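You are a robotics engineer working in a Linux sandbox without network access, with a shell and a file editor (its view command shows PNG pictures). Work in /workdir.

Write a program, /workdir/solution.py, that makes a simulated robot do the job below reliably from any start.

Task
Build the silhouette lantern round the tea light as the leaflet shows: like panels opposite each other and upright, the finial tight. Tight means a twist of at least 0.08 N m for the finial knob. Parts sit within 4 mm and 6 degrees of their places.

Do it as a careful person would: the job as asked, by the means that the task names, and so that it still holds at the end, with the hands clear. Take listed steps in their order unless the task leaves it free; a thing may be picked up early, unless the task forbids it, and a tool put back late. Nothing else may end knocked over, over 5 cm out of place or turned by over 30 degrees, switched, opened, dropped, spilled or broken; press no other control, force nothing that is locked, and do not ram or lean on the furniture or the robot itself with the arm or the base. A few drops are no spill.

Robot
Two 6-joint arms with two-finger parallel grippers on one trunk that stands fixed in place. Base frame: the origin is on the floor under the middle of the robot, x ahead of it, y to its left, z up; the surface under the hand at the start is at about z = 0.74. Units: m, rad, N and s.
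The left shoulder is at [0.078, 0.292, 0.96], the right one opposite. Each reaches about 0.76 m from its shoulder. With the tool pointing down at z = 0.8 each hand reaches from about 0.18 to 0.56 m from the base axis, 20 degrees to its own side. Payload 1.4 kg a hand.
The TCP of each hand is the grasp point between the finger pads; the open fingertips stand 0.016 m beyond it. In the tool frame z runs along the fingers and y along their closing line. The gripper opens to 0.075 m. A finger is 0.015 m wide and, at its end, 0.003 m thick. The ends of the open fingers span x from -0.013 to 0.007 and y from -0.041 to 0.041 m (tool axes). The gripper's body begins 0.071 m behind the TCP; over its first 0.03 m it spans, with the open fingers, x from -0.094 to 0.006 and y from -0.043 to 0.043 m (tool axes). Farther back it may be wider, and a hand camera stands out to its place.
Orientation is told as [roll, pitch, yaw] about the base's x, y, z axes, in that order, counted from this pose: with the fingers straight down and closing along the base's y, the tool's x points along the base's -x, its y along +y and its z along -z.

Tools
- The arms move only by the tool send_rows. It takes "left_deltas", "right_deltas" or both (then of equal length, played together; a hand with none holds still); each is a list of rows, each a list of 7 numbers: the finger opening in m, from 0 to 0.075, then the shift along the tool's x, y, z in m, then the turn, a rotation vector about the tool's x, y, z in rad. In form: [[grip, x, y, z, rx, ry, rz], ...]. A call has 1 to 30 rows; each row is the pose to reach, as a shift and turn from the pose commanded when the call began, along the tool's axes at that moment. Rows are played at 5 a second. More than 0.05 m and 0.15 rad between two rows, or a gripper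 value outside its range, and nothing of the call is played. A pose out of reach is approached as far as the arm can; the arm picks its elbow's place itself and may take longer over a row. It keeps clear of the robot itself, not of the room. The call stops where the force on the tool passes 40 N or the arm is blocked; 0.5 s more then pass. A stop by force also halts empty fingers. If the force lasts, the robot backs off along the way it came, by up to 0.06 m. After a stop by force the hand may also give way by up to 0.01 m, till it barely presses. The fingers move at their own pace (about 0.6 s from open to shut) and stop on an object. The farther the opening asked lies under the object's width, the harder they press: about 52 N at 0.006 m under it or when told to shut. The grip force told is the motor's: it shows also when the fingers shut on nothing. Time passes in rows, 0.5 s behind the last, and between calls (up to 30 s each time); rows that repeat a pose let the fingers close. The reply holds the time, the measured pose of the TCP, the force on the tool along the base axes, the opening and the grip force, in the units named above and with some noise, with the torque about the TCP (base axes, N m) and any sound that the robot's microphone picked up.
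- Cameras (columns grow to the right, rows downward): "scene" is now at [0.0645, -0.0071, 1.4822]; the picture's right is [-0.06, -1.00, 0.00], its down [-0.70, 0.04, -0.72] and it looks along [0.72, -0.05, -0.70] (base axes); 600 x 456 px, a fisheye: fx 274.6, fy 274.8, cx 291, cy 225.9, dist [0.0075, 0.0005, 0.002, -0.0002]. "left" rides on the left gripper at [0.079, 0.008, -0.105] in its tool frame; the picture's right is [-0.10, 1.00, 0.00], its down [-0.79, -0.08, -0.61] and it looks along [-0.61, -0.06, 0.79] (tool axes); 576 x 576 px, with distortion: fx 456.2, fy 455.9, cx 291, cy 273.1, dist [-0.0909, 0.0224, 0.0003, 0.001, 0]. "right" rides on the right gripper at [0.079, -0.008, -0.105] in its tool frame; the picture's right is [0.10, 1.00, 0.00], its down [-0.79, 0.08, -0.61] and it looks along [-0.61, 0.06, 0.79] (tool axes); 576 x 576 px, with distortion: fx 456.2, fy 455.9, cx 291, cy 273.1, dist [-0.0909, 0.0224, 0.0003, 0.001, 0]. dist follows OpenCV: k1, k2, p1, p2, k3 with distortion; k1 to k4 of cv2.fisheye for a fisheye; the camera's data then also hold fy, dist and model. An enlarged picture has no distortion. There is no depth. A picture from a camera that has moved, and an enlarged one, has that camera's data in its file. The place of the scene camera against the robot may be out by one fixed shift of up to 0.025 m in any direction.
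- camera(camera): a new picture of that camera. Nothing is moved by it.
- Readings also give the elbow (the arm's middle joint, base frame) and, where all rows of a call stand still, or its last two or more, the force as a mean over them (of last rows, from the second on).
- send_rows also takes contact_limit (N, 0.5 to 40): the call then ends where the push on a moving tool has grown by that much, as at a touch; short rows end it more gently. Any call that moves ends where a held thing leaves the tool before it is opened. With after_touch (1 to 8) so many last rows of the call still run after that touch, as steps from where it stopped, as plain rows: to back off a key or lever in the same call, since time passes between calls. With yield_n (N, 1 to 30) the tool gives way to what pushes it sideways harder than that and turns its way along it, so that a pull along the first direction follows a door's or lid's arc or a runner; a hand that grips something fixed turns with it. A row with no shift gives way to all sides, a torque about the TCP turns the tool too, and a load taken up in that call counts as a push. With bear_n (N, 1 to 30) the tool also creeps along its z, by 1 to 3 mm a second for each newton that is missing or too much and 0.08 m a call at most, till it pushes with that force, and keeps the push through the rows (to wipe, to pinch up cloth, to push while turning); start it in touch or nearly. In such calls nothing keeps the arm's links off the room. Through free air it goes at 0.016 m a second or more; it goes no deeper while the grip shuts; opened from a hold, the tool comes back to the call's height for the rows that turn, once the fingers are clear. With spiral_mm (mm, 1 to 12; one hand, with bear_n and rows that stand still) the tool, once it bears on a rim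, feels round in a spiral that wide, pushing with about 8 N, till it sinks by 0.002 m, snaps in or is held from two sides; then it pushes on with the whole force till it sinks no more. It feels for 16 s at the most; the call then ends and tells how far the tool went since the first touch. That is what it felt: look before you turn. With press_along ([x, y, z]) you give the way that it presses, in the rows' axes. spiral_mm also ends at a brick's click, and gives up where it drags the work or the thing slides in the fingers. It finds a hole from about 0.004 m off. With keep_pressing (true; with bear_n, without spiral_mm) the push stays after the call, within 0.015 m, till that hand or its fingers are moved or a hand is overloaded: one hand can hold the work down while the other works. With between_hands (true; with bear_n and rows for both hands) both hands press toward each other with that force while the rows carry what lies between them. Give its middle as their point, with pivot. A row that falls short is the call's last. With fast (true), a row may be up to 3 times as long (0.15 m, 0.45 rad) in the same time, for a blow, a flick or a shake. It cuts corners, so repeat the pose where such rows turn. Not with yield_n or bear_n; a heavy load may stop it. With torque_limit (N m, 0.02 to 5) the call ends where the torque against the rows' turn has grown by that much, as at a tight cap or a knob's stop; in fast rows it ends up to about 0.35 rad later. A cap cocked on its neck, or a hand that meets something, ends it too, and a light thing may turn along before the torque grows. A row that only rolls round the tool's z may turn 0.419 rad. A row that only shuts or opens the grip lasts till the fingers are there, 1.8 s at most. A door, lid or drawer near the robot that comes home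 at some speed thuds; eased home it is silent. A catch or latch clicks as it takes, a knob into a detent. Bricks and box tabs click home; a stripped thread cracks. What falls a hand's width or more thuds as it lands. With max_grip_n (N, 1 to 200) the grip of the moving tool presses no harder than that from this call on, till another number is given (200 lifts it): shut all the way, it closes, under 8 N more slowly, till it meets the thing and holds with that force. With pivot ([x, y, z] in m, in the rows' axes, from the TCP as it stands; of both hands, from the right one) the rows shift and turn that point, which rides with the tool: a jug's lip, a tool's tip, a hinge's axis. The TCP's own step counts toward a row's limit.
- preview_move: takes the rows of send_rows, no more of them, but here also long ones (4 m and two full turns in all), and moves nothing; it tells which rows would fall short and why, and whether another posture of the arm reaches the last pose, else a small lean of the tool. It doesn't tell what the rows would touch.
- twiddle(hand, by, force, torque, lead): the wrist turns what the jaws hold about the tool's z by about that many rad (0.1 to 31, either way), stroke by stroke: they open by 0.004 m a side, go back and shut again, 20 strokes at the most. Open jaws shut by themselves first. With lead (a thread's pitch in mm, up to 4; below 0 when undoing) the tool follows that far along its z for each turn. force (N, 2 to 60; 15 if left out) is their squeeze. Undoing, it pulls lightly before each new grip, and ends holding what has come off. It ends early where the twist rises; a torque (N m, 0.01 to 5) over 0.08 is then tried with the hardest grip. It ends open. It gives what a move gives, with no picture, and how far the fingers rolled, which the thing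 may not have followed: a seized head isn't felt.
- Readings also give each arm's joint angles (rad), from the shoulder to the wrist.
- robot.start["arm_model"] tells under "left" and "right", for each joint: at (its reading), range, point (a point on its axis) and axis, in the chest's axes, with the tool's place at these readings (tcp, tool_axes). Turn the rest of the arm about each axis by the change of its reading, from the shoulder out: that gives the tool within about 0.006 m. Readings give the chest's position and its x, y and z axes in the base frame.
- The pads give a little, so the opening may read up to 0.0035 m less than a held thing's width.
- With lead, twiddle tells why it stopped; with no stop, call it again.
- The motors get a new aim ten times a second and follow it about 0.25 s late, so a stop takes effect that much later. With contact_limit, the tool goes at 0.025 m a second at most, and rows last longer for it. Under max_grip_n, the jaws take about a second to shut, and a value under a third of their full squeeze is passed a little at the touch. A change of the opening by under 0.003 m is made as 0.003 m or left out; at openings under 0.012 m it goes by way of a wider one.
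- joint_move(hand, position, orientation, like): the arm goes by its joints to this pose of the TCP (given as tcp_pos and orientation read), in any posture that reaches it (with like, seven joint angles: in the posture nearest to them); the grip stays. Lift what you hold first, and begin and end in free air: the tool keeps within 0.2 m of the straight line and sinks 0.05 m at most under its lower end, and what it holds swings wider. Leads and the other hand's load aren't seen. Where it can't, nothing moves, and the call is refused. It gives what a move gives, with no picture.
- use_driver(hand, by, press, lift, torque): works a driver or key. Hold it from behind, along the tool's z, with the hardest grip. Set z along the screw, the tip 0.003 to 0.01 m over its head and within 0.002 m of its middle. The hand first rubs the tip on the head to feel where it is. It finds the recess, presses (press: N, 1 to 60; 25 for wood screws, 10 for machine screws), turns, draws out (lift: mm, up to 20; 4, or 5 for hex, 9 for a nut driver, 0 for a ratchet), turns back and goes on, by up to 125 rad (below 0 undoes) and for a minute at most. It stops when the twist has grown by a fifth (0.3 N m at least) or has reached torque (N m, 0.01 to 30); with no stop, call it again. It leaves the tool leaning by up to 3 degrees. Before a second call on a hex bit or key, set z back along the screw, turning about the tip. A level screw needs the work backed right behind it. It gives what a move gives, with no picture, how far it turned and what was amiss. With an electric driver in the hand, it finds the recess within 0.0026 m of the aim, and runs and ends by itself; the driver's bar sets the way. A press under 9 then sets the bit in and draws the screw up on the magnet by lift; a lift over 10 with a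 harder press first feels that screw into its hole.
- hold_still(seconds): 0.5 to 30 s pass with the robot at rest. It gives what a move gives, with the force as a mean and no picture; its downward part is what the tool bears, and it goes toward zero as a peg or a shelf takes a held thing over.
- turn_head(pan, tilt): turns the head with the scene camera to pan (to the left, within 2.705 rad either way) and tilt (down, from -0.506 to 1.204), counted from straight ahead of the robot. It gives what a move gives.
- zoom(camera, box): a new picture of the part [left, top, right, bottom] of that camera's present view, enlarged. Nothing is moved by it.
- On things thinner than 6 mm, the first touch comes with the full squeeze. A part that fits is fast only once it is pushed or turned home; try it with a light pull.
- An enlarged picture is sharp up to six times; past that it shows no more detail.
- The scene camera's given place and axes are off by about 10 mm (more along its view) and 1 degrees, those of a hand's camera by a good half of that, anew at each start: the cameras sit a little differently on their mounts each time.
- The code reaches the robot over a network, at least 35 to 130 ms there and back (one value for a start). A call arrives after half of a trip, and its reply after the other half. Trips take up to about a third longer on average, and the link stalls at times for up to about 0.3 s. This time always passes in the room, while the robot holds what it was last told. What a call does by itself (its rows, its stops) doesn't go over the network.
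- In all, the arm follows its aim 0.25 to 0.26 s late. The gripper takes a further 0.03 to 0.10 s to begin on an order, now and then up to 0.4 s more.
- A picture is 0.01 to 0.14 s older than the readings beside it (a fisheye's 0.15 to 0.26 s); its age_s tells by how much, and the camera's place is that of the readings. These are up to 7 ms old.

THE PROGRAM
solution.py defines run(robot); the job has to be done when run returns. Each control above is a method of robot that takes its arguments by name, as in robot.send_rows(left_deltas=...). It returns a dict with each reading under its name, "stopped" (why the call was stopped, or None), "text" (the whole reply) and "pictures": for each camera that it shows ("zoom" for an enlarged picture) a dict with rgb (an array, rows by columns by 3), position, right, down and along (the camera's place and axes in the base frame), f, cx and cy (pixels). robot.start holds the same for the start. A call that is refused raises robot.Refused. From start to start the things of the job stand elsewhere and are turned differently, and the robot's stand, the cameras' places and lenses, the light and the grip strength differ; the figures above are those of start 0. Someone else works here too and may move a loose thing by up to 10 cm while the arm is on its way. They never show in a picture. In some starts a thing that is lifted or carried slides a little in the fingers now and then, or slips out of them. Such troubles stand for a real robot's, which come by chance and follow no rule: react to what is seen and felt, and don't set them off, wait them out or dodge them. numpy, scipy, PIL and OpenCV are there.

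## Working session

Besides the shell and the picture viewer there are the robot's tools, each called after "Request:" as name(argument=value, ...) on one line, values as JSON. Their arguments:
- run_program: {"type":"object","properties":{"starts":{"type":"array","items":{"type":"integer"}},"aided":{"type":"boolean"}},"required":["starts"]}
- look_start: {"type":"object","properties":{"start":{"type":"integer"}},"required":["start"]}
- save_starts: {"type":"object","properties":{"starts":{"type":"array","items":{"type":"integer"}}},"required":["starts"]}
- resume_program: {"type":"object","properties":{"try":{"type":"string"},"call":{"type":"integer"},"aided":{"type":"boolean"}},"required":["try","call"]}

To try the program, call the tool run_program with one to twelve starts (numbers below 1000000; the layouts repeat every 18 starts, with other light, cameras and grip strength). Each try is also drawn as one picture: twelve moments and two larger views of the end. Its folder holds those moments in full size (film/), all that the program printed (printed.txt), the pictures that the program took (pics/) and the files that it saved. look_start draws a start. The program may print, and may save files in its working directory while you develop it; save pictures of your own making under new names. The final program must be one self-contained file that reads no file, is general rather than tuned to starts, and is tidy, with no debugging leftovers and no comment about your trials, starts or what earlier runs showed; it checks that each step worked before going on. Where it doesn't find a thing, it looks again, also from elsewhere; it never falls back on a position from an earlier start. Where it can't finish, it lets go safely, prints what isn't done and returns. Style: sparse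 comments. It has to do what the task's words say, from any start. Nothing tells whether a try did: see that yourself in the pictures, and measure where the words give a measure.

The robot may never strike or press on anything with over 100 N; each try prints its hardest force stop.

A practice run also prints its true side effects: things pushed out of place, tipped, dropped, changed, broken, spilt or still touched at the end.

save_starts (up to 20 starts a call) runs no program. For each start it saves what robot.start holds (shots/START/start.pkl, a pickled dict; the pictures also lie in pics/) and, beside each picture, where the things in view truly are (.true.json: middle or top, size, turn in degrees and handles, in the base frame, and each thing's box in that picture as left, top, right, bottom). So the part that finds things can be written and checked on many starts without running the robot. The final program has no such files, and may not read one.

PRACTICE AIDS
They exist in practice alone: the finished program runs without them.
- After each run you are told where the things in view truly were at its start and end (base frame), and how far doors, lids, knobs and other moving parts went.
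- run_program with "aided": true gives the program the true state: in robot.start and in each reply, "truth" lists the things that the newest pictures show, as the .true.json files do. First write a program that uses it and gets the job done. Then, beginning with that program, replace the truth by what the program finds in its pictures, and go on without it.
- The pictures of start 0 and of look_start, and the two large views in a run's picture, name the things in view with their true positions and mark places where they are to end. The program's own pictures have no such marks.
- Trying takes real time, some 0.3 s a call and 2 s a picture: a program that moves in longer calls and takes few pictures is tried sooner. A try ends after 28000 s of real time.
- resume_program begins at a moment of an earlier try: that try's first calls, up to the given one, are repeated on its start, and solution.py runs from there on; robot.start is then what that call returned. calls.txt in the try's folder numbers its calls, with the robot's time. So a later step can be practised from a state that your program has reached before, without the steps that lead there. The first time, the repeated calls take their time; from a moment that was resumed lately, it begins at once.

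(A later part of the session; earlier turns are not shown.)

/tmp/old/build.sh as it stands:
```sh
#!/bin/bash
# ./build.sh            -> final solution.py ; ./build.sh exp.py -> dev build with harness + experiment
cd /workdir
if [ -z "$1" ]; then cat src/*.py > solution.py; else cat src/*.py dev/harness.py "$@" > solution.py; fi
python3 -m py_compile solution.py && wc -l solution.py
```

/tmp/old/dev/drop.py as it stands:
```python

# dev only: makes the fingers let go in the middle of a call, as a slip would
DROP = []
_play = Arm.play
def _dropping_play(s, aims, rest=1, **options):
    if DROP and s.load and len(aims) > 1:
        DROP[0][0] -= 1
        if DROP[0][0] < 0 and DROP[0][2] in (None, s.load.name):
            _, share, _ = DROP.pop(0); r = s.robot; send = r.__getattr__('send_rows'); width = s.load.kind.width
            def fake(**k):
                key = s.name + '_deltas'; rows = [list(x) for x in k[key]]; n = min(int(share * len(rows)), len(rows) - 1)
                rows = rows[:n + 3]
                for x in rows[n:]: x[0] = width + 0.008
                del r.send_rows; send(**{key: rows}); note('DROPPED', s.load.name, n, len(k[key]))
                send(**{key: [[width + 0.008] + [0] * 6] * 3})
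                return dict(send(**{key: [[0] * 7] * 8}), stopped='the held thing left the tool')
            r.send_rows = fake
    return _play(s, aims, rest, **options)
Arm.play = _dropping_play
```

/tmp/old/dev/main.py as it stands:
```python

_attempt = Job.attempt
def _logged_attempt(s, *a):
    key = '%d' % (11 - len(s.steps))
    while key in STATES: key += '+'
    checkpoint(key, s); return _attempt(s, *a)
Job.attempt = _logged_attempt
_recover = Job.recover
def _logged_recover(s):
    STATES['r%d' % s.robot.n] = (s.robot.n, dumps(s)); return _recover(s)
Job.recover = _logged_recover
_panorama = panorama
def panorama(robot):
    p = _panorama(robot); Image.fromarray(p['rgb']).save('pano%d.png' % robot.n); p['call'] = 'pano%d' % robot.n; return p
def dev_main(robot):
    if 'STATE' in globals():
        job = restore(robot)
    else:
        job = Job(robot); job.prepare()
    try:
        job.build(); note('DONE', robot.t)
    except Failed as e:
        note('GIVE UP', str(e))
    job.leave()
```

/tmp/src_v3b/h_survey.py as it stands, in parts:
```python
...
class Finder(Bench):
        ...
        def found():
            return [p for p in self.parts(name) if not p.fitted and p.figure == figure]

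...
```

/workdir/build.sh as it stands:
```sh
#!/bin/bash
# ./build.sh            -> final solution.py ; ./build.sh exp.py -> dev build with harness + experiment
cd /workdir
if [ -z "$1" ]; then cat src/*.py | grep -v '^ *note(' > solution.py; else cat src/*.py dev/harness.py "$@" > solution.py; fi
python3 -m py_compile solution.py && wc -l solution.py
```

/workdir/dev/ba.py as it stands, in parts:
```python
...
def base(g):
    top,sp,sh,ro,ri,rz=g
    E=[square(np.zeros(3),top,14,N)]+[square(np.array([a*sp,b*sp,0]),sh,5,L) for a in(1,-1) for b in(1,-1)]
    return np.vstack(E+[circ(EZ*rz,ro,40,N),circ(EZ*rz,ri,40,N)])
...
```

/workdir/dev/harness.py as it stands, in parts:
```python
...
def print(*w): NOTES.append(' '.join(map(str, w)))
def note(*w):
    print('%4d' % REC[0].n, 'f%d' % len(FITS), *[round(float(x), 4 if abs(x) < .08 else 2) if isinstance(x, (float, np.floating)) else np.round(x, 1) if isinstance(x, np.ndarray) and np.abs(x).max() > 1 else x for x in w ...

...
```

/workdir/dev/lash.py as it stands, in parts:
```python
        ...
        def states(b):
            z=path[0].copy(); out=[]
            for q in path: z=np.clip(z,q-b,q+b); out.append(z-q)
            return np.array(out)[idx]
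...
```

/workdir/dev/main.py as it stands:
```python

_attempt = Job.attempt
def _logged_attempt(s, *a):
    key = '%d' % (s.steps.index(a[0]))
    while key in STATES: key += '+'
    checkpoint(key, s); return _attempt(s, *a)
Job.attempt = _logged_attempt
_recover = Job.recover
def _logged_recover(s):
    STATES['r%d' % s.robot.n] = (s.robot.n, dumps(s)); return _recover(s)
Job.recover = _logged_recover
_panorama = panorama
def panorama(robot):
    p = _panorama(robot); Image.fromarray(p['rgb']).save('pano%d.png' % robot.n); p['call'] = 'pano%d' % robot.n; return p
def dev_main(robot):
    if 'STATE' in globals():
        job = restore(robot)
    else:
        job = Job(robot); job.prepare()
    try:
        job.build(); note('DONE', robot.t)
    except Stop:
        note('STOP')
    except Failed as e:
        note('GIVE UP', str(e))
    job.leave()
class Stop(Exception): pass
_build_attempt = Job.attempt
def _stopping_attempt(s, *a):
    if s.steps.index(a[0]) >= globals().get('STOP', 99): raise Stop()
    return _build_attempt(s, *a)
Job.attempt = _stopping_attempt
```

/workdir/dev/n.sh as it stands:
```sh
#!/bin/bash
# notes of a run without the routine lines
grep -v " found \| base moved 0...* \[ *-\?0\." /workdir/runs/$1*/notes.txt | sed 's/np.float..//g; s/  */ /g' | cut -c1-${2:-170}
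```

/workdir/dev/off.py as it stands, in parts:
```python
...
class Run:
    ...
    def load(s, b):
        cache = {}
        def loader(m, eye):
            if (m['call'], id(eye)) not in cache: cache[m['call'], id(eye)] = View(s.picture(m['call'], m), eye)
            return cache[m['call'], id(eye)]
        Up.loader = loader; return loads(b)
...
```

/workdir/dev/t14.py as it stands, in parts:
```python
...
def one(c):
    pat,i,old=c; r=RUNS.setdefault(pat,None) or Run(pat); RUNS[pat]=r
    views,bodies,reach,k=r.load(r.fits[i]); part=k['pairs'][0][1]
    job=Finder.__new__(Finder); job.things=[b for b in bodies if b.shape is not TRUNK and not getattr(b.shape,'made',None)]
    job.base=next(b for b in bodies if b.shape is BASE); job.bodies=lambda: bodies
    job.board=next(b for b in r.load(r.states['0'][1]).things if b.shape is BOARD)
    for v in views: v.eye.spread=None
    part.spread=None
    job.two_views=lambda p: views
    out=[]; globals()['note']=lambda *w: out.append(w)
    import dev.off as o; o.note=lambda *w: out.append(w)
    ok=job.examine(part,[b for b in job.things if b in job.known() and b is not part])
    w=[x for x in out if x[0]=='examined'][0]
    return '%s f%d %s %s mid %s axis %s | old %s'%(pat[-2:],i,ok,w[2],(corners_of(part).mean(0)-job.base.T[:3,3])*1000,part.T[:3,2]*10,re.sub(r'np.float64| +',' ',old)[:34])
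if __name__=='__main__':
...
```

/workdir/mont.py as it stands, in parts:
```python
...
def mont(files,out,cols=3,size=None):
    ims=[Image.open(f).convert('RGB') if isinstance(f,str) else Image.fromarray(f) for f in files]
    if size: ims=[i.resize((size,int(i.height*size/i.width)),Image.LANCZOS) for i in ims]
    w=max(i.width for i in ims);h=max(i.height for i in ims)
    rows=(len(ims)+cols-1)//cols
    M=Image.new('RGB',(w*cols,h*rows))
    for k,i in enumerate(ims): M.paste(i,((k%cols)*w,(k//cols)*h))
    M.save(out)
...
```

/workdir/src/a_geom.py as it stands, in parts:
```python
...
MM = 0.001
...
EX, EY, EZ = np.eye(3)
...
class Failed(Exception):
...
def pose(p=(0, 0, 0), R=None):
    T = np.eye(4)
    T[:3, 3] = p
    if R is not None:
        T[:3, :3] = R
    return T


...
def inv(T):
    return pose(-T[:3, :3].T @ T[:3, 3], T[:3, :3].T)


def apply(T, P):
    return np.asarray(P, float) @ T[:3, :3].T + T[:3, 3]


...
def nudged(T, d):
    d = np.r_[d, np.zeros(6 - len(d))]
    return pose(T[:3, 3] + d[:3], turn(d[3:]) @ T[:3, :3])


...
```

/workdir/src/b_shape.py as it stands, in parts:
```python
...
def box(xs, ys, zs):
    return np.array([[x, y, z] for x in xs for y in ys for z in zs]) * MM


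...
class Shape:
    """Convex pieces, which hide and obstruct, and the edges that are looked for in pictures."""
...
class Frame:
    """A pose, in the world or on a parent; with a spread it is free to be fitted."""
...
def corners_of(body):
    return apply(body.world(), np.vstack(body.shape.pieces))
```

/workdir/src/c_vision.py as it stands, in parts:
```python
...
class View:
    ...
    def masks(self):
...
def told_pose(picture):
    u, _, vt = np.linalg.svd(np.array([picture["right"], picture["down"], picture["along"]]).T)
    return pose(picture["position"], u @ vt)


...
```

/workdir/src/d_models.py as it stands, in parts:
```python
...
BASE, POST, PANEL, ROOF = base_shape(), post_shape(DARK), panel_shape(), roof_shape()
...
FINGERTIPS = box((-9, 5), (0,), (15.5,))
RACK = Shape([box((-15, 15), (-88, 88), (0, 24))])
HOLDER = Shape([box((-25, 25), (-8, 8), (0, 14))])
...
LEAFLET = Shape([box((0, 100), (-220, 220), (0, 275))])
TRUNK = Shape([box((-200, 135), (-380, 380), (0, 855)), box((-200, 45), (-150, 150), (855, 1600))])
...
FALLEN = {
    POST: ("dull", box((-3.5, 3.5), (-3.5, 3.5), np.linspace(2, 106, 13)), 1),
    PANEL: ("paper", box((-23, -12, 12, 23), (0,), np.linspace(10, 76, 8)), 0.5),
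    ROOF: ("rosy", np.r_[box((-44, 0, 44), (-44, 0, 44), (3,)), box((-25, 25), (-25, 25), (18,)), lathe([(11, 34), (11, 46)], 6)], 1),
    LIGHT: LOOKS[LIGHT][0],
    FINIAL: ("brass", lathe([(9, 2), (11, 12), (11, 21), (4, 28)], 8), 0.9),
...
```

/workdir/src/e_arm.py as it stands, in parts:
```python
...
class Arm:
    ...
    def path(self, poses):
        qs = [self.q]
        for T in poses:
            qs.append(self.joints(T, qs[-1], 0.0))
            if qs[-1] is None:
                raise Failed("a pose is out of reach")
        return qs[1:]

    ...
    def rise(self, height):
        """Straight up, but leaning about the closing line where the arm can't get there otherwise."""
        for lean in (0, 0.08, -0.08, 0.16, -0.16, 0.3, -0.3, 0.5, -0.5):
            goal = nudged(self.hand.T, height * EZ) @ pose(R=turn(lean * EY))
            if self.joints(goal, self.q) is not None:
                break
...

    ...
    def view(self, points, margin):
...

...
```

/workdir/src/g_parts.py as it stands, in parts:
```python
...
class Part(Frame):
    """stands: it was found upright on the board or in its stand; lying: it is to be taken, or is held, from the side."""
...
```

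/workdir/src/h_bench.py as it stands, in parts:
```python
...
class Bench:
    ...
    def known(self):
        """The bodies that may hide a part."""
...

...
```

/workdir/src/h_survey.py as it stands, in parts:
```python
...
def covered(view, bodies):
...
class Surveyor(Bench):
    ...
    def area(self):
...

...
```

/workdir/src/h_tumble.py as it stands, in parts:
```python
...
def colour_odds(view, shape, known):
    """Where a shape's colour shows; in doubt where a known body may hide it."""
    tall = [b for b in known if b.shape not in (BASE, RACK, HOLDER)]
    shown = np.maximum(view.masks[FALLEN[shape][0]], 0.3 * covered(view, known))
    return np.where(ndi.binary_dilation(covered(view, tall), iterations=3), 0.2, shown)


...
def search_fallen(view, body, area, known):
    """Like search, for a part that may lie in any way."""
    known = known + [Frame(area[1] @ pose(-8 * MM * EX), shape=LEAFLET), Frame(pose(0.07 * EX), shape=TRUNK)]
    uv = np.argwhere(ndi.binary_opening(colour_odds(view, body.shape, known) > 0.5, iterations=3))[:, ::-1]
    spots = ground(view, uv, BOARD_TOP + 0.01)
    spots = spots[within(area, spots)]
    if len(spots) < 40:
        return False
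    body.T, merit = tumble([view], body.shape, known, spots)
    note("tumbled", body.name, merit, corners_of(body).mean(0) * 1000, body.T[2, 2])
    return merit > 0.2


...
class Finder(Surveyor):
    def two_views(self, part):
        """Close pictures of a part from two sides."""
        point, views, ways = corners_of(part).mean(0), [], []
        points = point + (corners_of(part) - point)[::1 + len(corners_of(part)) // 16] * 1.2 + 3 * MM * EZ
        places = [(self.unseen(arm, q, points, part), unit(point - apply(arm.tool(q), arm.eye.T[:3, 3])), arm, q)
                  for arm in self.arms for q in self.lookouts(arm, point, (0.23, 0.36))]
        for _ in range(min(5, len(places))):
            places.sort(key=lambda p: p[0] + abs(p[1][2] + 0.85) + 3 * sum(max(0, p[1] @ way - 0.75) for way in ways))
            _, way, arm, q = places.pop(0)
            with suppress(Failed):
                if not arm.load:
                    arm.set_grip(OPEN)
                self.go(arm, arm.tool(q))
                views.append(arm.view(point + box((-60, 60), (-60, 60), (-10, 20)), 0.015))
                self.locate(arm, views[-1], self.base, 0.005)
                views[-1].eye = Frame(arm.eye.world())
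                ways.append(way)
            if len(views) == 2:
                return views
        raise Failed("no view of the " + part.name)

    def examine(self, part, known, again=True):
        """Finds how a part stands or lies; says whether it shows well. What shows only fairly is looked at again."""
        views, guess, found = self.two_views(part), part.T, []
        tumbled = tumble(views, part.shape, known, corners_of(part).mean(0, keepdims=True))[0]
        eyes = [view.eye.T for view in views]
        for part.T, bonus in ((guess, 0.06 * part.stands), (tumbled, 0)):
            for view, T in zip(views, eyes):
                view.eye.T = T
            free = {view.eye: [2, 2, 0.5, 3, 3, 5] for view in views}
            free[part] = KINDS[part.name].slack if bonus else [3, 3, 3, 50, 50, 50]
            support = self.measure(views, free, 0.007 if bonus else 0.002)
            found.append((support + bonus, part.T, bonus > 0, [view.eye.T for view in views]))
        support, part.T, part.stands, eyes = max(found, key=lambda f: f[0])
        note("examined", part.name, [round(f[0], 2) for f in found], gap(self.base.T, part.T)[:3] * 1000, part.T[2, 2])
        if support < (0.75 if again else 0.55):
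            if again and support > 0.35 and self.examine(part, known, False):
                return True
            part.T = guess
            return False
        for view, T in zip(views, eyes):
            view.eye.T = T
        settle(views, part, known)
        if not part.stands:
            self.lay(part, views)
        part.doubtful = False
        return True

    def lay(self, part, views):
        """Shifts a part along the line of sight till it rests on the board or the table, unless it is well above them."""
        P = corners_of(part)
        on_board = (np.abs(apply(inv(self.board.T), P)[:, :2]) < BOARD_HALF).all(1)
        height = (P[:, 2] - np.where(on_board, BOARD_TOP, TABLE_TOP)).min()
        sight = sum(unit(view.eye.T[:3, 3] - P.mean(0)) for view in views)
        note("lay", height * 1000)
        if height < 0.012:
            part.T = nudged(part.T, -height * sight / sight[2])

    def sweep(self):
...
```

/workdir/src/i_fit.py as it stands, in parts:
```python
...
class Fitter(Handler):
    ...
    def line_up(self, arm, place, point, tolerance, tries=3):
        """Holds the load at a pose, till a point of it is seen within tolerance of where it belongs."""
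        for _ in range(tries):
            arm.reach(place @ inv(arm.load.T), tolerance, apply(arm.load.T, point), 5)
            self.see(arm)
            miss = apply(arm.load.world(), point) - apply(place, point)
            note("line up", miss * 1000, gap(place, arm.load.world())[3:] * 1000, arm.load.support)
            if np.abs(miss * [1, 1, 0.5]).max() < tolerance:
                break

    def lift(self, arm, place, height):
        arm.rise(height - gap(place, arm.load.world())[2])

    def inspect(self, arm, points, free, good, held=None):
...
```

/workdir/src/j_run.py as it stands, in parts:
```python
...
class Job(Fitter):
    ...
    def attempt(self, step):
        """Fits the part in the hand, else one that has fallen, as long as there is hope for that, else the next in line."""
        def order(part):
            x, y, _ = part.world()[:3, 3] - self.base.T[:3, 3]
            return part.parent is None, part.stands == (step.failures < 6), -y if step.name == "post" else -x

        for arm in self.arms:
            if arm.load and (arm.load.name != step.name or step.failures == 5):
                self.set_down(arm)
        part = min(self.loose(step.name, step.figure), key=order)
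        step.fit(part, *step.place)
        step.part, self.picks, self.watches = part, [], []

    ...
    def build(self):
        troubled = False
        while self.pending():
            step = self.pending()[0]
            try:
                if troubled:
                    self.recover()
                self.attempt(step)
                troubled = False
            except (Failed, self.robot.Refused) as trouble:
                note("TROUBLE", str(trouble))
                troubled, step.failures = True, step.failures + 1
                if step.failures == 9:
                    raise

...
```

```bash
cd /workdir && export OMP_NUM_THREADS=1 PYTHONPATH=/workdir && python3 - <<'E'
from dev.ed import *
sub('src/i_fit.py','''            if np.abs(miss * [1, 1, 0.5]).max() < tolerance:
                break
''','''            if np.abs(miss * [1, 1, 0.5]).max() < tolerance:
                return
        if np.linalg.norm(miss) > 0.01:
            arm.rise(0.03)
            raise Failed("the %s doesn't get over its place" % arm.load.name)
''')
sub('src/h_tumble.py','''    """Where a shape's colour shows; in doubt where a known body may hide it."""
    tall = [b for b in known if b.shape not in (BASE, RACK, HOLDER)]
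    shown = np.maximum(view.masks[FALLEN[shape][0]], 0.3 * covered(view, known))
    return''','''    """Where a shape's colour shows; in doubt where a known body may hide it. The base is as dull as a lit post."""
    tall, shown = [b for b in known if b.shape not in (BASE, RACK, HOLDER)], view.masks[FALLEN[shape][0]]
    if shape is POST:
        shown = shown & (view.masks["black"] | ~covered(view, [Frame(b.T, shape=PLINTH) for b in known if b.shape is BASE]))
    shown = np.maximum(shown, 0.3 * covered(view, known))
    return''')
sub('src/d_models.py','RACK = Shape(','PLINTH = Shape([box((-58, 58), (-58, 58), (-27, 1))])\nRACK = Shape(')
sub('src/h_tumble.py','''            found.append((support + bonus, part.T,''','''            x, y, z = apply(inv(self.base.T), corners_of(part).mean(0))
            buried = max(abs(x), abs(y)) < 0.056 and z < 0
            found.append((0 if buried else support + bonus, part.T,''')
sub('src/j_run.py','''(arm.load.name != step.name or step.failures == 5)''','''(arm.load.name != step.name or step.failures in (4, 8))''')
sub('src/j_run.py','if step.failures == 9:','if step.failures == 12:')
E
KIND=post python3 dev/t14.py : 039_start124 039_start83 039_start87 035_start91 036_start96 2>&1 | sed 's/np.float64//g' | cut -c1-125
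```

```text
24 f41 False [0, 0] mid [-47.6 -19.2 -26.2] axis [ 0.1 10.   0.1] | old post [ (0.76),  (0.74)] [-48.5 -56
24 f45 False [0, 0] mid [-49.   14.8 -22.6] axis [  0.  -10.   -0.4] | old post [ (0.75),  (0.9)] [-47.6 56.1
24 f49 False [0, 0] mid [-56.2  16.8 -10.2] axis [ -0.5 -10.    0.5] | old post [ (0.4),  (0.76)] [-54.3 -50.
24 f53 False [0, 0] mid [-49.2  15.3 -22.4] axis [ -0.1 -10.   -0.2] | old post [ (0.76),  (0.81)] [-49.4 56.
24 f57 False [0, 0] mid [-49.  -13.  -23.9] axis [ 0.5 10.  -0.5] | old post [ (0.81),  (0.75)] [-50.8 -49
24 f61 False [0, 0] mid [-55.5 -13.1 -12.8] axis [ 1.1  9.8 -1.5] | old post [ (0.7),  (0.74)] [-51.6 56.9
24 f65 False [0, 0] mid [-52.3  19.9 -12.6] axis [ -0.2 -10.   -0. ] | old post [ (0.77),  (0.82)] [-49. 56.1
24 f86 False [0, 0] mid [-48.4  15.2 -23.7] axis [ -0.2 -10.   -0.1] | old post [ (0.89),  (0.78)] [-47.2 52.
24 f90 False [0, 0] mid [-48.5  15.4 -23.7] axis [ -0.5 -10.    0.4] | old post [ (0.88),  (0.75)] [-46.5 52.
24 f94 False [0, 0] mid [-51.1 -12.3 -20.2] axis [ 0.9  9.9 -1.1] | old post [ (0.63),  (0.87)] [-51.3 -51
24 f98 False [0, (0.5)] mid [-53.4  14.7 -15.3] axis [ 0.7 -9.8 -1.6] | old post [ (0.4),  (0.52)] [-48.2 53.8
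24 f102 False [(0.42), 0] mid [-59.   24.1 -10.2] axis [-2.9 -8.   5.2] | old post [ (0.42),  (0.55)] [ 43.4 49.
24 f108 True [(0.33), (0.69)] mid [107.5 268.6  -7.2] axis [ 9.5 -0.2 -3.1] | old post [ (0.33),  (0.81)] [177.2 265
24 f138 True [(0.17), (0.65)] mid [113.6 165.3 -20.3] axis [ 9.6  2.3 -1.3] | old post [ (0.17),  (0.62)] [181.8 178
24 f144 True [(0.64), (0.85)] mid [111.7 162.9 -19. ] axis [ 9.6  2.2 -1.5] | old post [ (0.64),  (0.85)] [ 81.8 155
83 f88 True [(0.97), (0.92)] mid [ 55.1 223.6  10.5] axis [-0.  0. 10.] | old post [ (0.97),  (0.67)] [ 55.2 223
83 f132 True [(0.19), (0.64)] mid [ 74.6 160.1   9.4] axis [0.4 4.8 8.8] | old post [ (0.19),  (0.69)] [ 78.4 139
83 f137 False [(0.5), (0.39)] mid [ 78.1 156.1   0.3] axis [-0.1  4.4  9. ] | old post [ (0.5),  (0.4)] [ 79.1 134.6
83 f141 False [0, 0] mid [-52.7 -15.1 -17.9] axis [ 0. 10.  0.] | old post [ (0.84),  (0.75)] [-51.2 -54
83 f147 False [(0.02), (0.39)] mid [ 98.2 159.6 -26.1] axis [7.5 6.7 0.1] | old post [ (0.02),  (0.37)] [ 76. 230.
83 f153 True [(0.06), (0.41)] mid [ 55.1 146.4  27.4] axis [0.3 4.7 8.8] | old post [ (0.06),  (0.43)] [ 63.6 138
83 f157 False [0, 0] mid [-57.8 -15.4  -8.2] axis [ 0.3 10.  -0.6] | old post [ (0.77),  (0.91)] [-49.5 55.
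83 f162 True [(0.01), (0.76)] mid [ 58.1 142.    9.4] axis [0.2 4.7 8.8] | old post [ (0.01),  (0.76)] [ 56.4 130
87 f83 False [0, 0] mid [-50.  -19.6 -24.2] axis [-0.3 10.   0.3] | old post [ (0.77),  (0.95)] [-49.1 55.
87 f87 False [0, 0] mid [-50.3 -18.1 -23.5] axis [-0.4 10.   0.5] | old post [ (0.74),  (0.81)] [-48.4 -54
87 f91 False [(0.49), 0] mid [-59.4  19.6  -3.8] axis [ 1.2 -9.6 -2.4] | old post [ (0.49),  (0.81)] [-51.3 -51
87 f95 False [0, 0] mid [-52.7 -19.9 -17.8] axis [-1.1  9.7  2.4] | old post [ (0.49),  (0.66)] [-51. 53.2
87 f99 False [0, 0] mid [-50.5  16.2 -16.5] axis [  0.1 -10.    0. ] | old post [ (0.82),  (0.51)] [-50.4 53.
87 f103 True [(0.58), 0] mid [-52.2 -16.2 -16.8] axis [ 0.1 10.  -0.5] | old post [ (0.58),  (0.84)] [-47.5 -52
87 f107 True [(0.77), 0] mid [-52.1  16.5 -16.5] axis [  0.3 -10.   -0.5] | old post [ (0.77),  (0.89)] [-49.8 55.
87 f159 True [(0.59), (0.78)] mid [111.7 150.3 -18.6] axis [ 7.3 -6.6 -1.5] | old post [ (0.59),  (0.89)] [ 83.8 177
91 f107 True [(0.81), (0.91)] mid [-69.9  72.2 -19.8] axis [ -0.  -10.    0.2] | old post [ (0.68),  (0.69)] [-69.6 0. 
91 f111 True [(0.61), (0.88)] mid [-69.7  71.8 -20. ] axis [ -0.  -10.    0.1] | old post [ (0.59),  (0.65)] [-65.3 111
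91 f116 True [(0.69), (0.85)] mid [-69.5  71.8 -19.9] axis [ -0.  -10.    0.1] | old post [ (0.62),  (0.63)] [-69. 0.6 
91 f120 True [(0.73), (0.81)] mid [-68.7  73.3 -20.1] axis [ -0. -10.   0.] | old post [ (0.7),  (0.81)] [-66.7 108.
91 f132 True [(0.57), (0.82)] mid [-37.3 403.4 -29.2] axis [10.   0.1 -0. ] | old post [ (0.73),  (0.98)] [-73.6 402
96 f44 True [(0.96), (0.9)] mid [ 55.9 270.   10.4] axis [-0.  -0.1 10. ] | old post [ (0.96),  (0.9)] [ 55.9 270.
96 f84 True [(0.91), (0.69)] mid [ 56.8 224.1  10.4] axis [-0.  -0.1 10. ] | old post [ (0.91),  (0.66)] [ 56.8 224
96 f106 True [0, (0.84)] mid [-1.1 58.6  2.5] axis [-5.8 -8.1  0.1] | old post [ (0.36),  (0.87)] [-43.7 -0.
96 f114 True [(0.76), (0.88)] mid [-139.1  147.2  -20.2] axis [ 4.2  9.1 -0. ] | old post [ (0.62),  (0.64)] [-153.6 11
96 f120 True [(0.62), (0.92)] mid [-140.3  147.6  -18.8] axis [4.  9.1 0.4] | old post [ (0.68),  (0.66)] [-152.8 11
```

```bash
cd /workdir && export OMP_NUM_THREADS=1 PYTHONPATH=/workdir && python3 - <<'E'
from dev.ed import *
sub('src/h_tumble.py','''            x, y, z = apply(inv(self.base.T), corners_of(part).mean(0))
            buried = max(abs(x), abs(y)) < 0.056 and z < 0
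''','''            x, y, z = apply(inv(self.base.T), corners_of(part).mean(0) + self.way_to_rest(part, views))
            buried = max(abs(x), abs(y)) < 0.056 and z < 0
''')
sub('src/h_tumble.py','''            self.lay(part, views)
''','''            part.T = nudged(part.T, self.way_to_rest(part, views))
''')
sub('src/h_tumble.py','''    def lay(self, part, views):
        """Shifts a part along the line of sight till it rests on the board or the table, unless it is well above them."""''','''    def way_to_rest(self, part, views):
        """The shift along the line of sight that lays a part on the board or the table, unless it is well above them."""''')
sub('src/h_tumble.py','''        note("lay", height * 1000)
        if height < 0.012:
            part.T = nudged(part.T, -height * sight / sight[2])
''','''        return -height * (height < 0.012) * sight / sight[2]
''')
E
ls dev; grep -n "pano" dev/harness.py dev/t1[0-3].py | head; ls runs/039_start124/*.png | head -30; dev/n.sh 039_start124 120 | grep -E "tumbled|checkpoint" | head -40
```

```text
ba.py
ba2.py
basefit.py
common.py
drop.py
ed.py
exp1.py
exp10.py
exp11.py
exp12.py
exp2.py
exp3.py
exp4.py
exp5.py
exp6.py
exp7.py
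exp8.py
exp9.py
fake.py
fall_proto.py
fing.py
fresh.py
fric.py
grip.py
harness.py
kfit.py
kin.py
lash.py
main.py
n.sh
off.py
pan.py
plans.py
plot.py
resume.py
slide.py
sum.py
t11.py
t12.py
t13.py
t14.py
t15.py
t6.py
t7.py
t8.py
tr.py
trk.py
dev/harness.py:66:    if not str(views[0].meta.get('call')).startswith('pano'): FITS.append(dumps((views, bodies, reach, k)))
runs/039_start124/film.png
runs/039_start124/pano12.png
runs/039_start124/pano120.png
runs/039_start124/pano132.png
runs/039_start124/pano155.png
runs/039_start124/pano166.png
runs/039_start124/pano189.png
runs/039_start124/pano200.png
runs/039_start124/pano223.png
runs/039_start124/pano235.png
runs/039_start124/pano258.png
runs/039_start124/pano269.png
runs/039_start124/pano289.png
runs/039_start124/pano300.png
runs/039_start124/pano364.png
runs/039_start124/pano375.png
runs/039_start124/pano398.png
runs/039_start124/pano409.png
runs/039_start124/pano432.png
runs/039_start124/pano443.png
runs/039_start124/pano466.png
runs/039_start124/pano477.png
runs/039_start124/pano585.png
## checkpoint 0 call 63 t 160.0
## checkpoint 1 call 92 t 211.0
## checkpoint 1+ call 120 t 254.2
 132 f39 tumbled post 0.46 [428.9 -35.6 748.9] 0.0097
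## checkpoint 1++ call 155 t 355.9
 166 f43 tumbled post 0.45 [427.5 -1.6 752.5] -0.0426
## checkpoint 1+++ call 189 t 457.3
 200 f47 tumbled post 0.44 [420.3 0.4 764.9] 0.0479
## checkpoint 1++++ call 223 t 559.2
 235 f51 tumbled post 0.46 [427.3 -1.1 752.7] -0.0159
## checkpoint 1+++++ call 258 t 660.9
 269 f55 tumbled post 0.46 [427.5 -29.4 751.2] -0.0463
## checkpoint 1++++++ call 289 t 749.5
 300 f59 tumbled post 0.45 [421. -29.5 762.3] -0.15
## checkpoint 2 call 350 t 894.8
## checkpoint 2+ call 364 t 930.0
 375 f84 tumbled post 0.46 [428.1 -1.2 751.4] -0.0085
## checkpoint 2++ call 398 t 1032.5
 409 f88 tumbled post 0.46 [428. -1. 751.4] 0.0441
## checkpoint 2+++ call 432 t 1133.6
 443 f92 tumbled post 0.46 [425.4 -28.7 754.9] -0.11
## checkpoint 2++++ call 466 t 1235.9
 477 f96 tumbled post 0.45 [423.1 -1.7 759.8] -0.16
 490 f104 tumbled post 0.33 [579.6 249. 775.1] -0.39
## checkpoint 3 call 555 t 1448.6
## checkpoint 3+ call 585 t 1494.0
## checkpoint 4 call 657 t 1692.9
```

```bash
cd /workdir && export OMP_NUM_THREADS=1 PYTHONPATH=/workdir && cat > dev/t16.py <<'E'
# search_fallen on the panoramas in which it was used
from dev.off import *
import dev.off as o, re
np.set_printoptions(precision=0,suppress=True)
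ims=[]
for pat in sys.argv[1:]:
    r=Run(pat); L=open(r.dir+'/notes.txt').read().split('\n'); last=None; seen=set()
    for l in L:
        m=re.match(r'## checkpoint (\S+)',l)
        if m: last=m[1]
        m=re.match(r' *(\d+) f\d+ tumbled (\w+( light)?) (.*)',l)
        if m and os.path.exists('%s/pano%s.png'%(r.dir,m[1])) and last.rstrip('+') not in seen:
            seen.add(last.rstrip('+')); job=r.load(r.states[last][1])
            rgb=np.array(Image.open('%s/pano%s.png'%(r.dir,m[1])).convert('RGB'))
            lens=[e[2]['pictures']['scene'] for e in r.log if e[0]=='camera' and 'scene' in e[2]['pictures']][-1]
            P=apply(inv(told_pose(lens)),box((150,720),(-540,540),(750,))); low=(P[:,:2]/P[:,2:]).min(0)
            view=View(dict(lens,rgb=rgb,f=1250.,cx=-low[0]*1250,cy=-low[1]*1250),job.head)
            decoys=[]
            for k in range(2):
                out=[]; o.note=lambda *w: out.append(w); part=Part(m[2],np.eye(4),False,True)
                ok=search_fallen(view,part,job.area,job.known()+decoys); decoys.append(part)
                print(pat[-3:],m[1],m[2],ok,out and '%.2f'%out[0][2],(corners_of(part).mean(0)-job.base.T[:3,3])*1000,'| old',m[4][:5] if k==0 else '',(np.array(m[4].split('[')[1].split(']')[0].split(),float)-job.base.T[:3,3]*1000) if k==0 else '')
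            mk=colour_odds(view,part.shape,job.known())>.5; x=rgb.copy(); x[mk]=(255,0,255); ims.append(x[::2,::2])
mont(ims[:9],'/tmp/a.png',3,None)
E
python3 dev/t16.py 039_start124 039_start83 039_start87 039_start86 038_start124 035_start91 037_start123 036_start96
```

```text
124 132 post True 0.28 [-310. -425.   15.] | old 0.46  [-48. -19. -26.]
124 132 post True 0.27 [145. 267. -17.] | old  
124 375 post True 0.38 [137. 264. -10.] | old 0.46  [-48.  15. -24.]
124 375 post True 0.23 [-307. -450.   -4.] | old  
t83 307 post True 0.54 [119. 181. -22.] | old 0.54  [113. 178. -15.]
t83 307 post True 0.21 [-239. -404.  -28.] | old  
t87 196 post True 0.43 [122. 122.   2.] | old 0.45  [-50. -20. -24.]
t87 196 post True 0.36 [ 78. 164.   6.] | old  
t87 480 post True 0.56 [138. 127. -25.] | old 0.56  [112. 151. -22.]
t87 480 post True 0.21 [-190. -397.  -15.] | old  
124 207 post True 0.55 [-17. 103. -20.] | old 0.56  [-42.  86. -26.]
124 207 post True 0.23 [-308. -457.  -10.] | old  Traceback (most recent call last):
  File "/workdir/dev/t16.py", line 21, in <module>
    ok=search_fallen(view,part,job.area,job.known()+decoys); decoys.append(part)
                               ^^^^^^^^
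  File "/workdir/src/h_survey.py", line 175, in area
    return self.board.T, self.leaflet.T
           ^^^^^^^^^^
AttributeError: 'Job' object has no attribute 'board'
```

View /tmp/a.png

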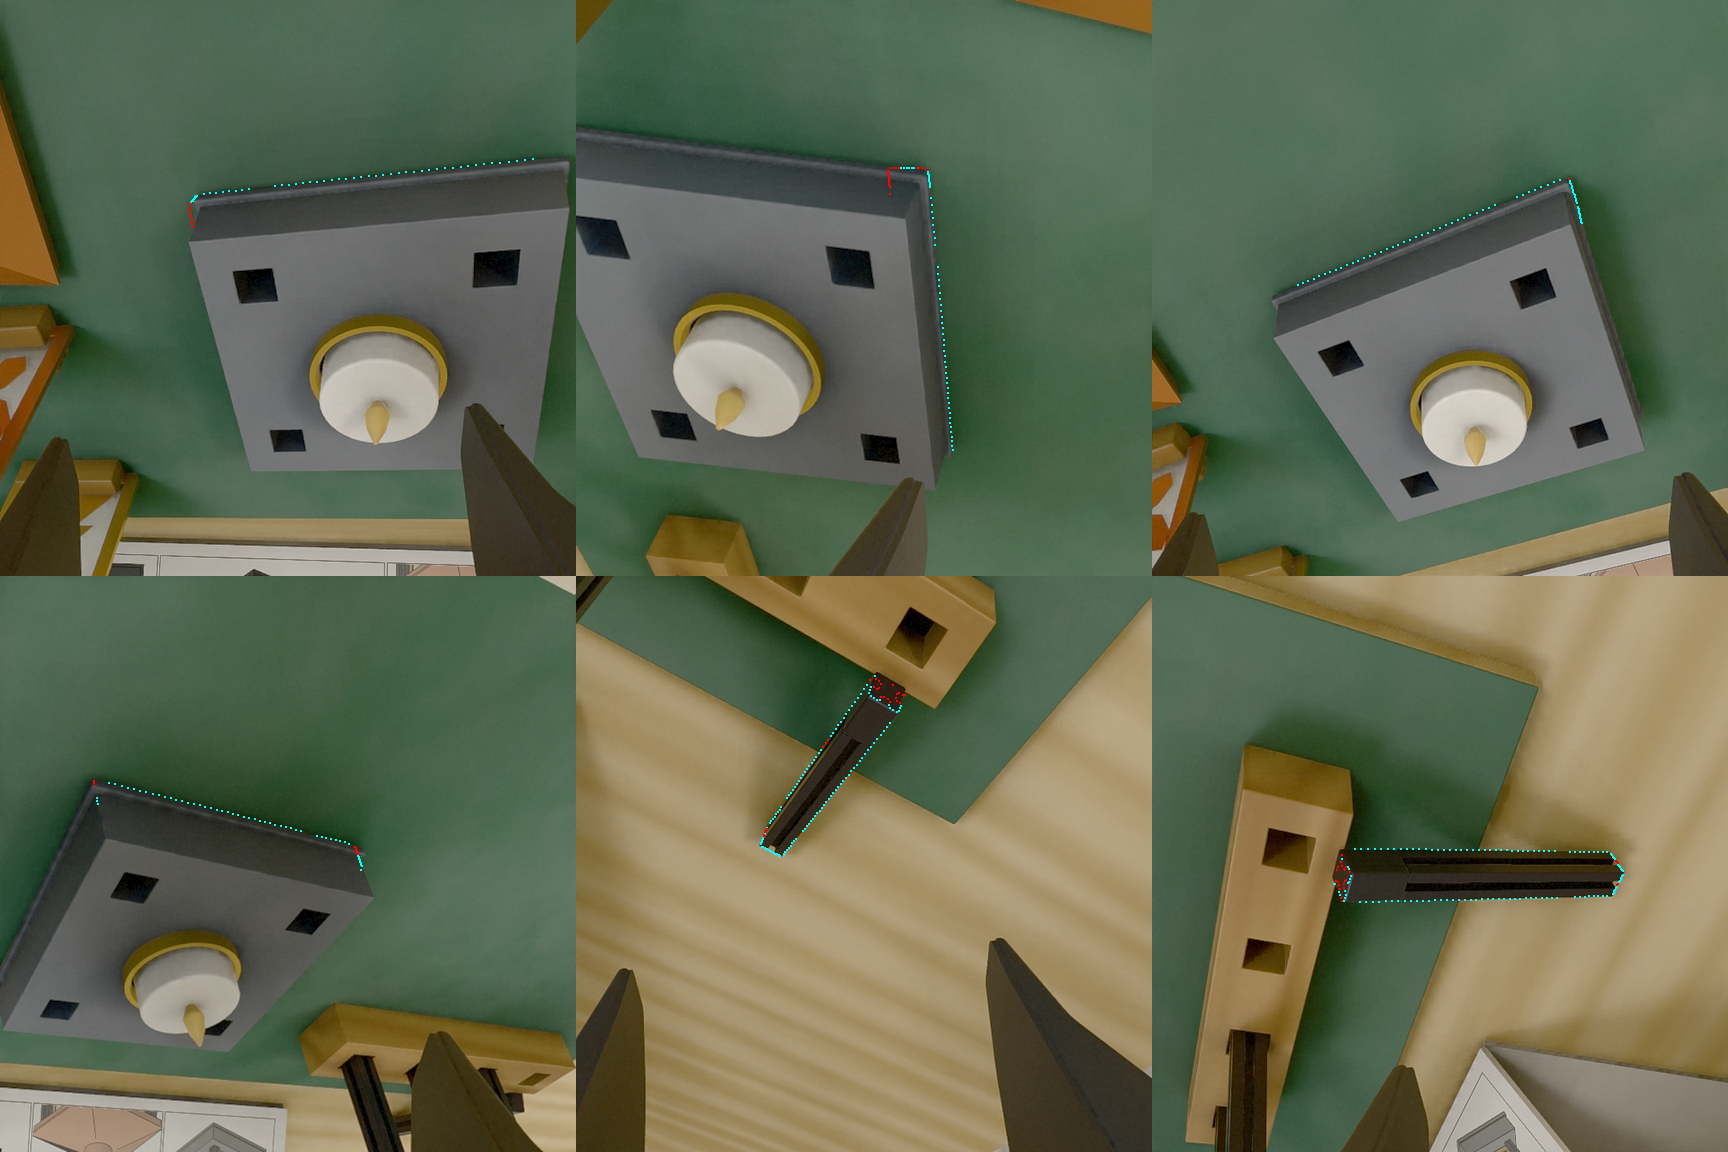

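```bash
cd /workdir && export OMP_NUM_THREADS=1 PYTHONPATH=/workdir && python3 dev/t16.py 039_start124 039_start83 039_start87 038_start124 037_start123 | tail -3
```

```text
t87 480 post True 0.20 [-190. -400.  -21.] | old  
124 207 post True 0.56 [-14. 104. -23.] | old 0.56  [-42.  86. -26.]
124 207 post True 0.24 [-307. -454.   -7.] | old  
```

View /tmp/a.png

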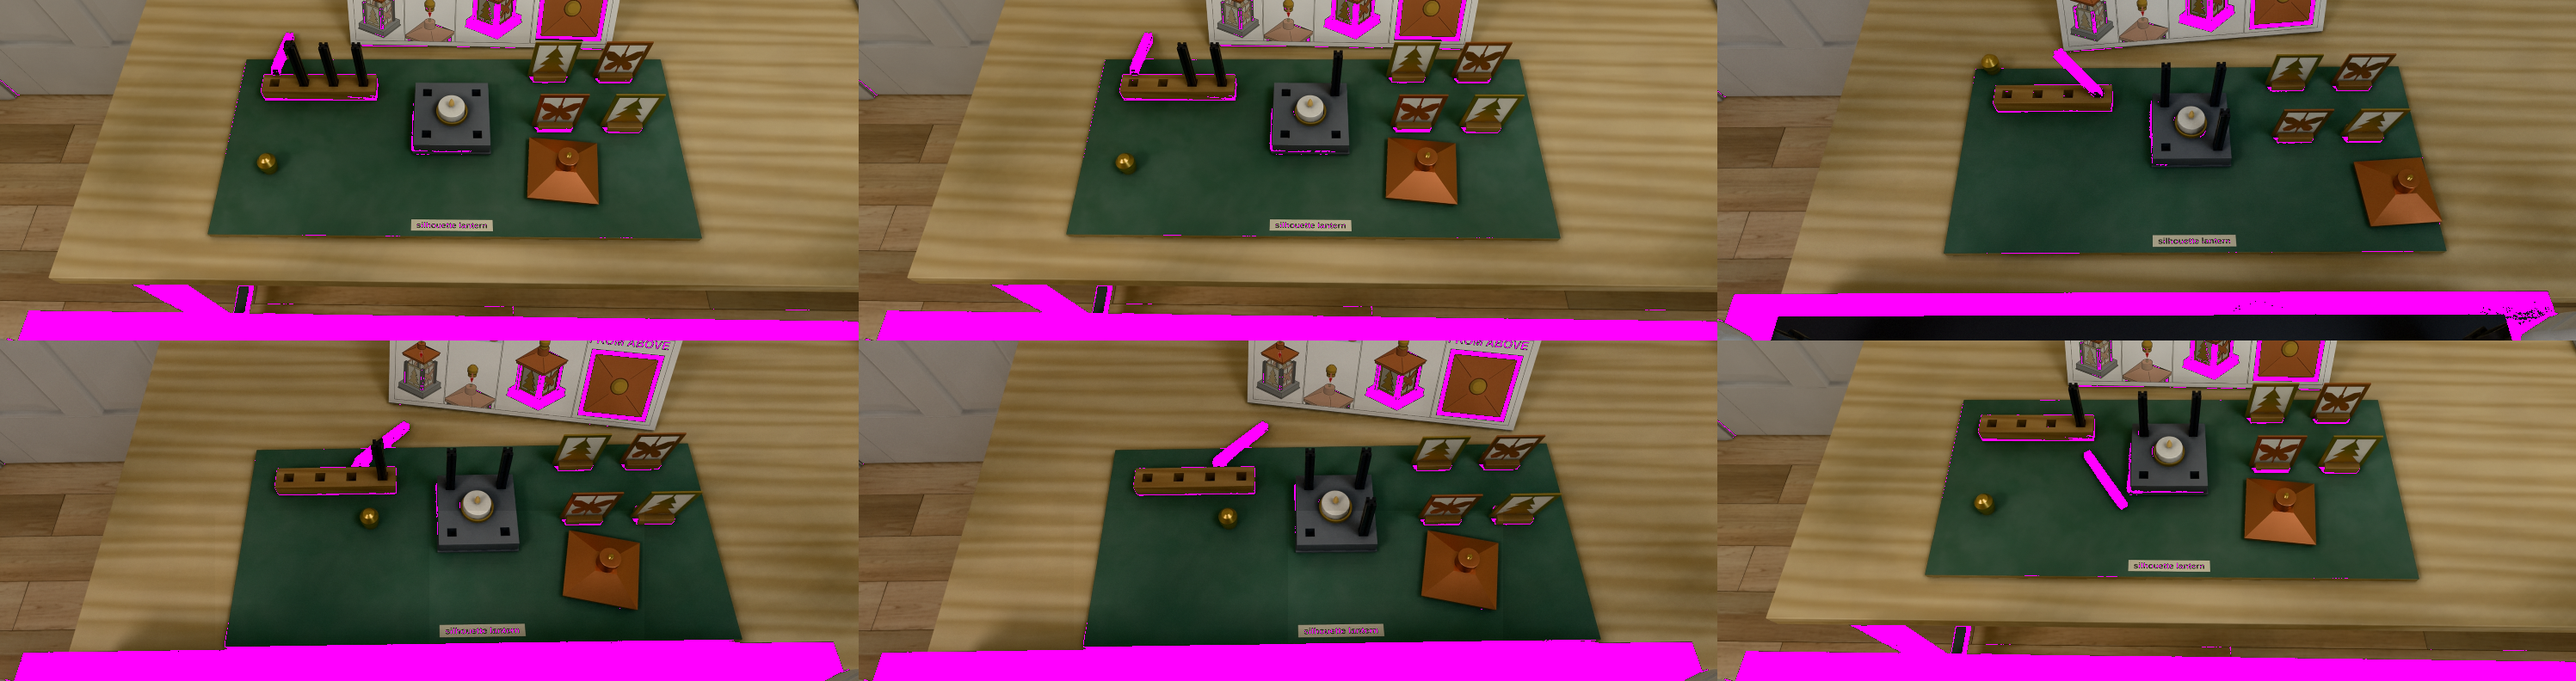

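```bash
cd /workdir && export OMP_NUM_THREADS=1 PYTHONPATH=/workdir && python3 - <<'E'
from dev.ed import *
sub('src/h_tumble.py','''    known = known + [Frame(area[1] @ pose(-8 * MM * EX), shape=LEAFLET), Frame(pose(0.07 * EX), shape=TRUNK)]
''','''    trunk = [Frame(pose([0.07, y, 0]), shape=TRUNK) for y in (-0.12, 0.12)]
    known = known + trunk + [Frame(area[1] @ pose(-8 * MM * EX), shape=LEAFLET)]
''')
sub('src/h_tumble.py','''            if len(views) == 2:
                return views
        raise Failed("no view of the " + part.name)
''','''            if len(views) == 2:
                break
        return views
''')
sub('src/h_tumble.py','''        views, guess, found = self.two_views(part), part.T, []
''','''        views, guess, found = self.two_views(part), part.T, []
        if len(views) < 2:
            return False
''')
E
python3 dev/t16.py 039_start124 039_start83 039_start87 038_start124; KIND=post python3 dev/t14.py 5:7 039_start87 | sed 's/np.float64//g' | cut -c1-125
```

```text
124 132 post True 0.26 [100. 264.   5.] | old 0.46  [-48. -19. -26.]
124 132 post False 0.14 [ 216. -257.  -26.] | old  
124 375 post True 0.38 [145. 267. -16.] | old 0.46  [-48.  15. -24.]
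124 375 post False 0.15 [ 207. -253.  -20.] | old  
t83 307 post True 0.55 [115. 178. -19.] | old 0.54  [113. 178. -15.]
t83 307 post False 0.15 [ 15.  52. -21.] | old  
t87 196 post True 0.41 [132. 126. -17.] | old 0.45  [-50. -20. -24.]
t87 196 post False 0.12 [111. 149. -17.] | old  
t87 480 post True 0.59 [137. 127. -24.] | old 0.56  [112. 151. -22.]
t87 480 post False 0.05 [ 131. -226.   -5.] | old  
124 207 post True 0.57 [-42.  86. -25.] | old 0.56  [-42.  86. -26.]
124 207 post True 0.22 [-57.  26.  -9.] | old  
87 f103 False [0, 0] mid [-58.6 -14.3  -4.2] axis [ 1.   9.6 -2.6] | old post [ (0.58),  (0.84)] [-47.5 -52
87 f107 False [0, 0] mid [-56.8  14.4  -9.4] axis [ 1.1 -9.7 -2.2] | old post [ (0.77),  (0.89)] [-49.8 55.
```

```bash
cd /workdir && cat > /tmp/d.py <<'E'
RANDOM = [[0,1,2,3,4],[5,6,7,8],[9,10]]
E
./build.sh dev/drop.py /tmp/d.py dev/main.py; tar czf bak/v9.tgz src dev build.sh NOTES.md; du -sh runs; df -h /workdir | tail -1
```

```text
2696 solution.py
14G	runs
/dev/vda        252G   16G   67G  19% /
```

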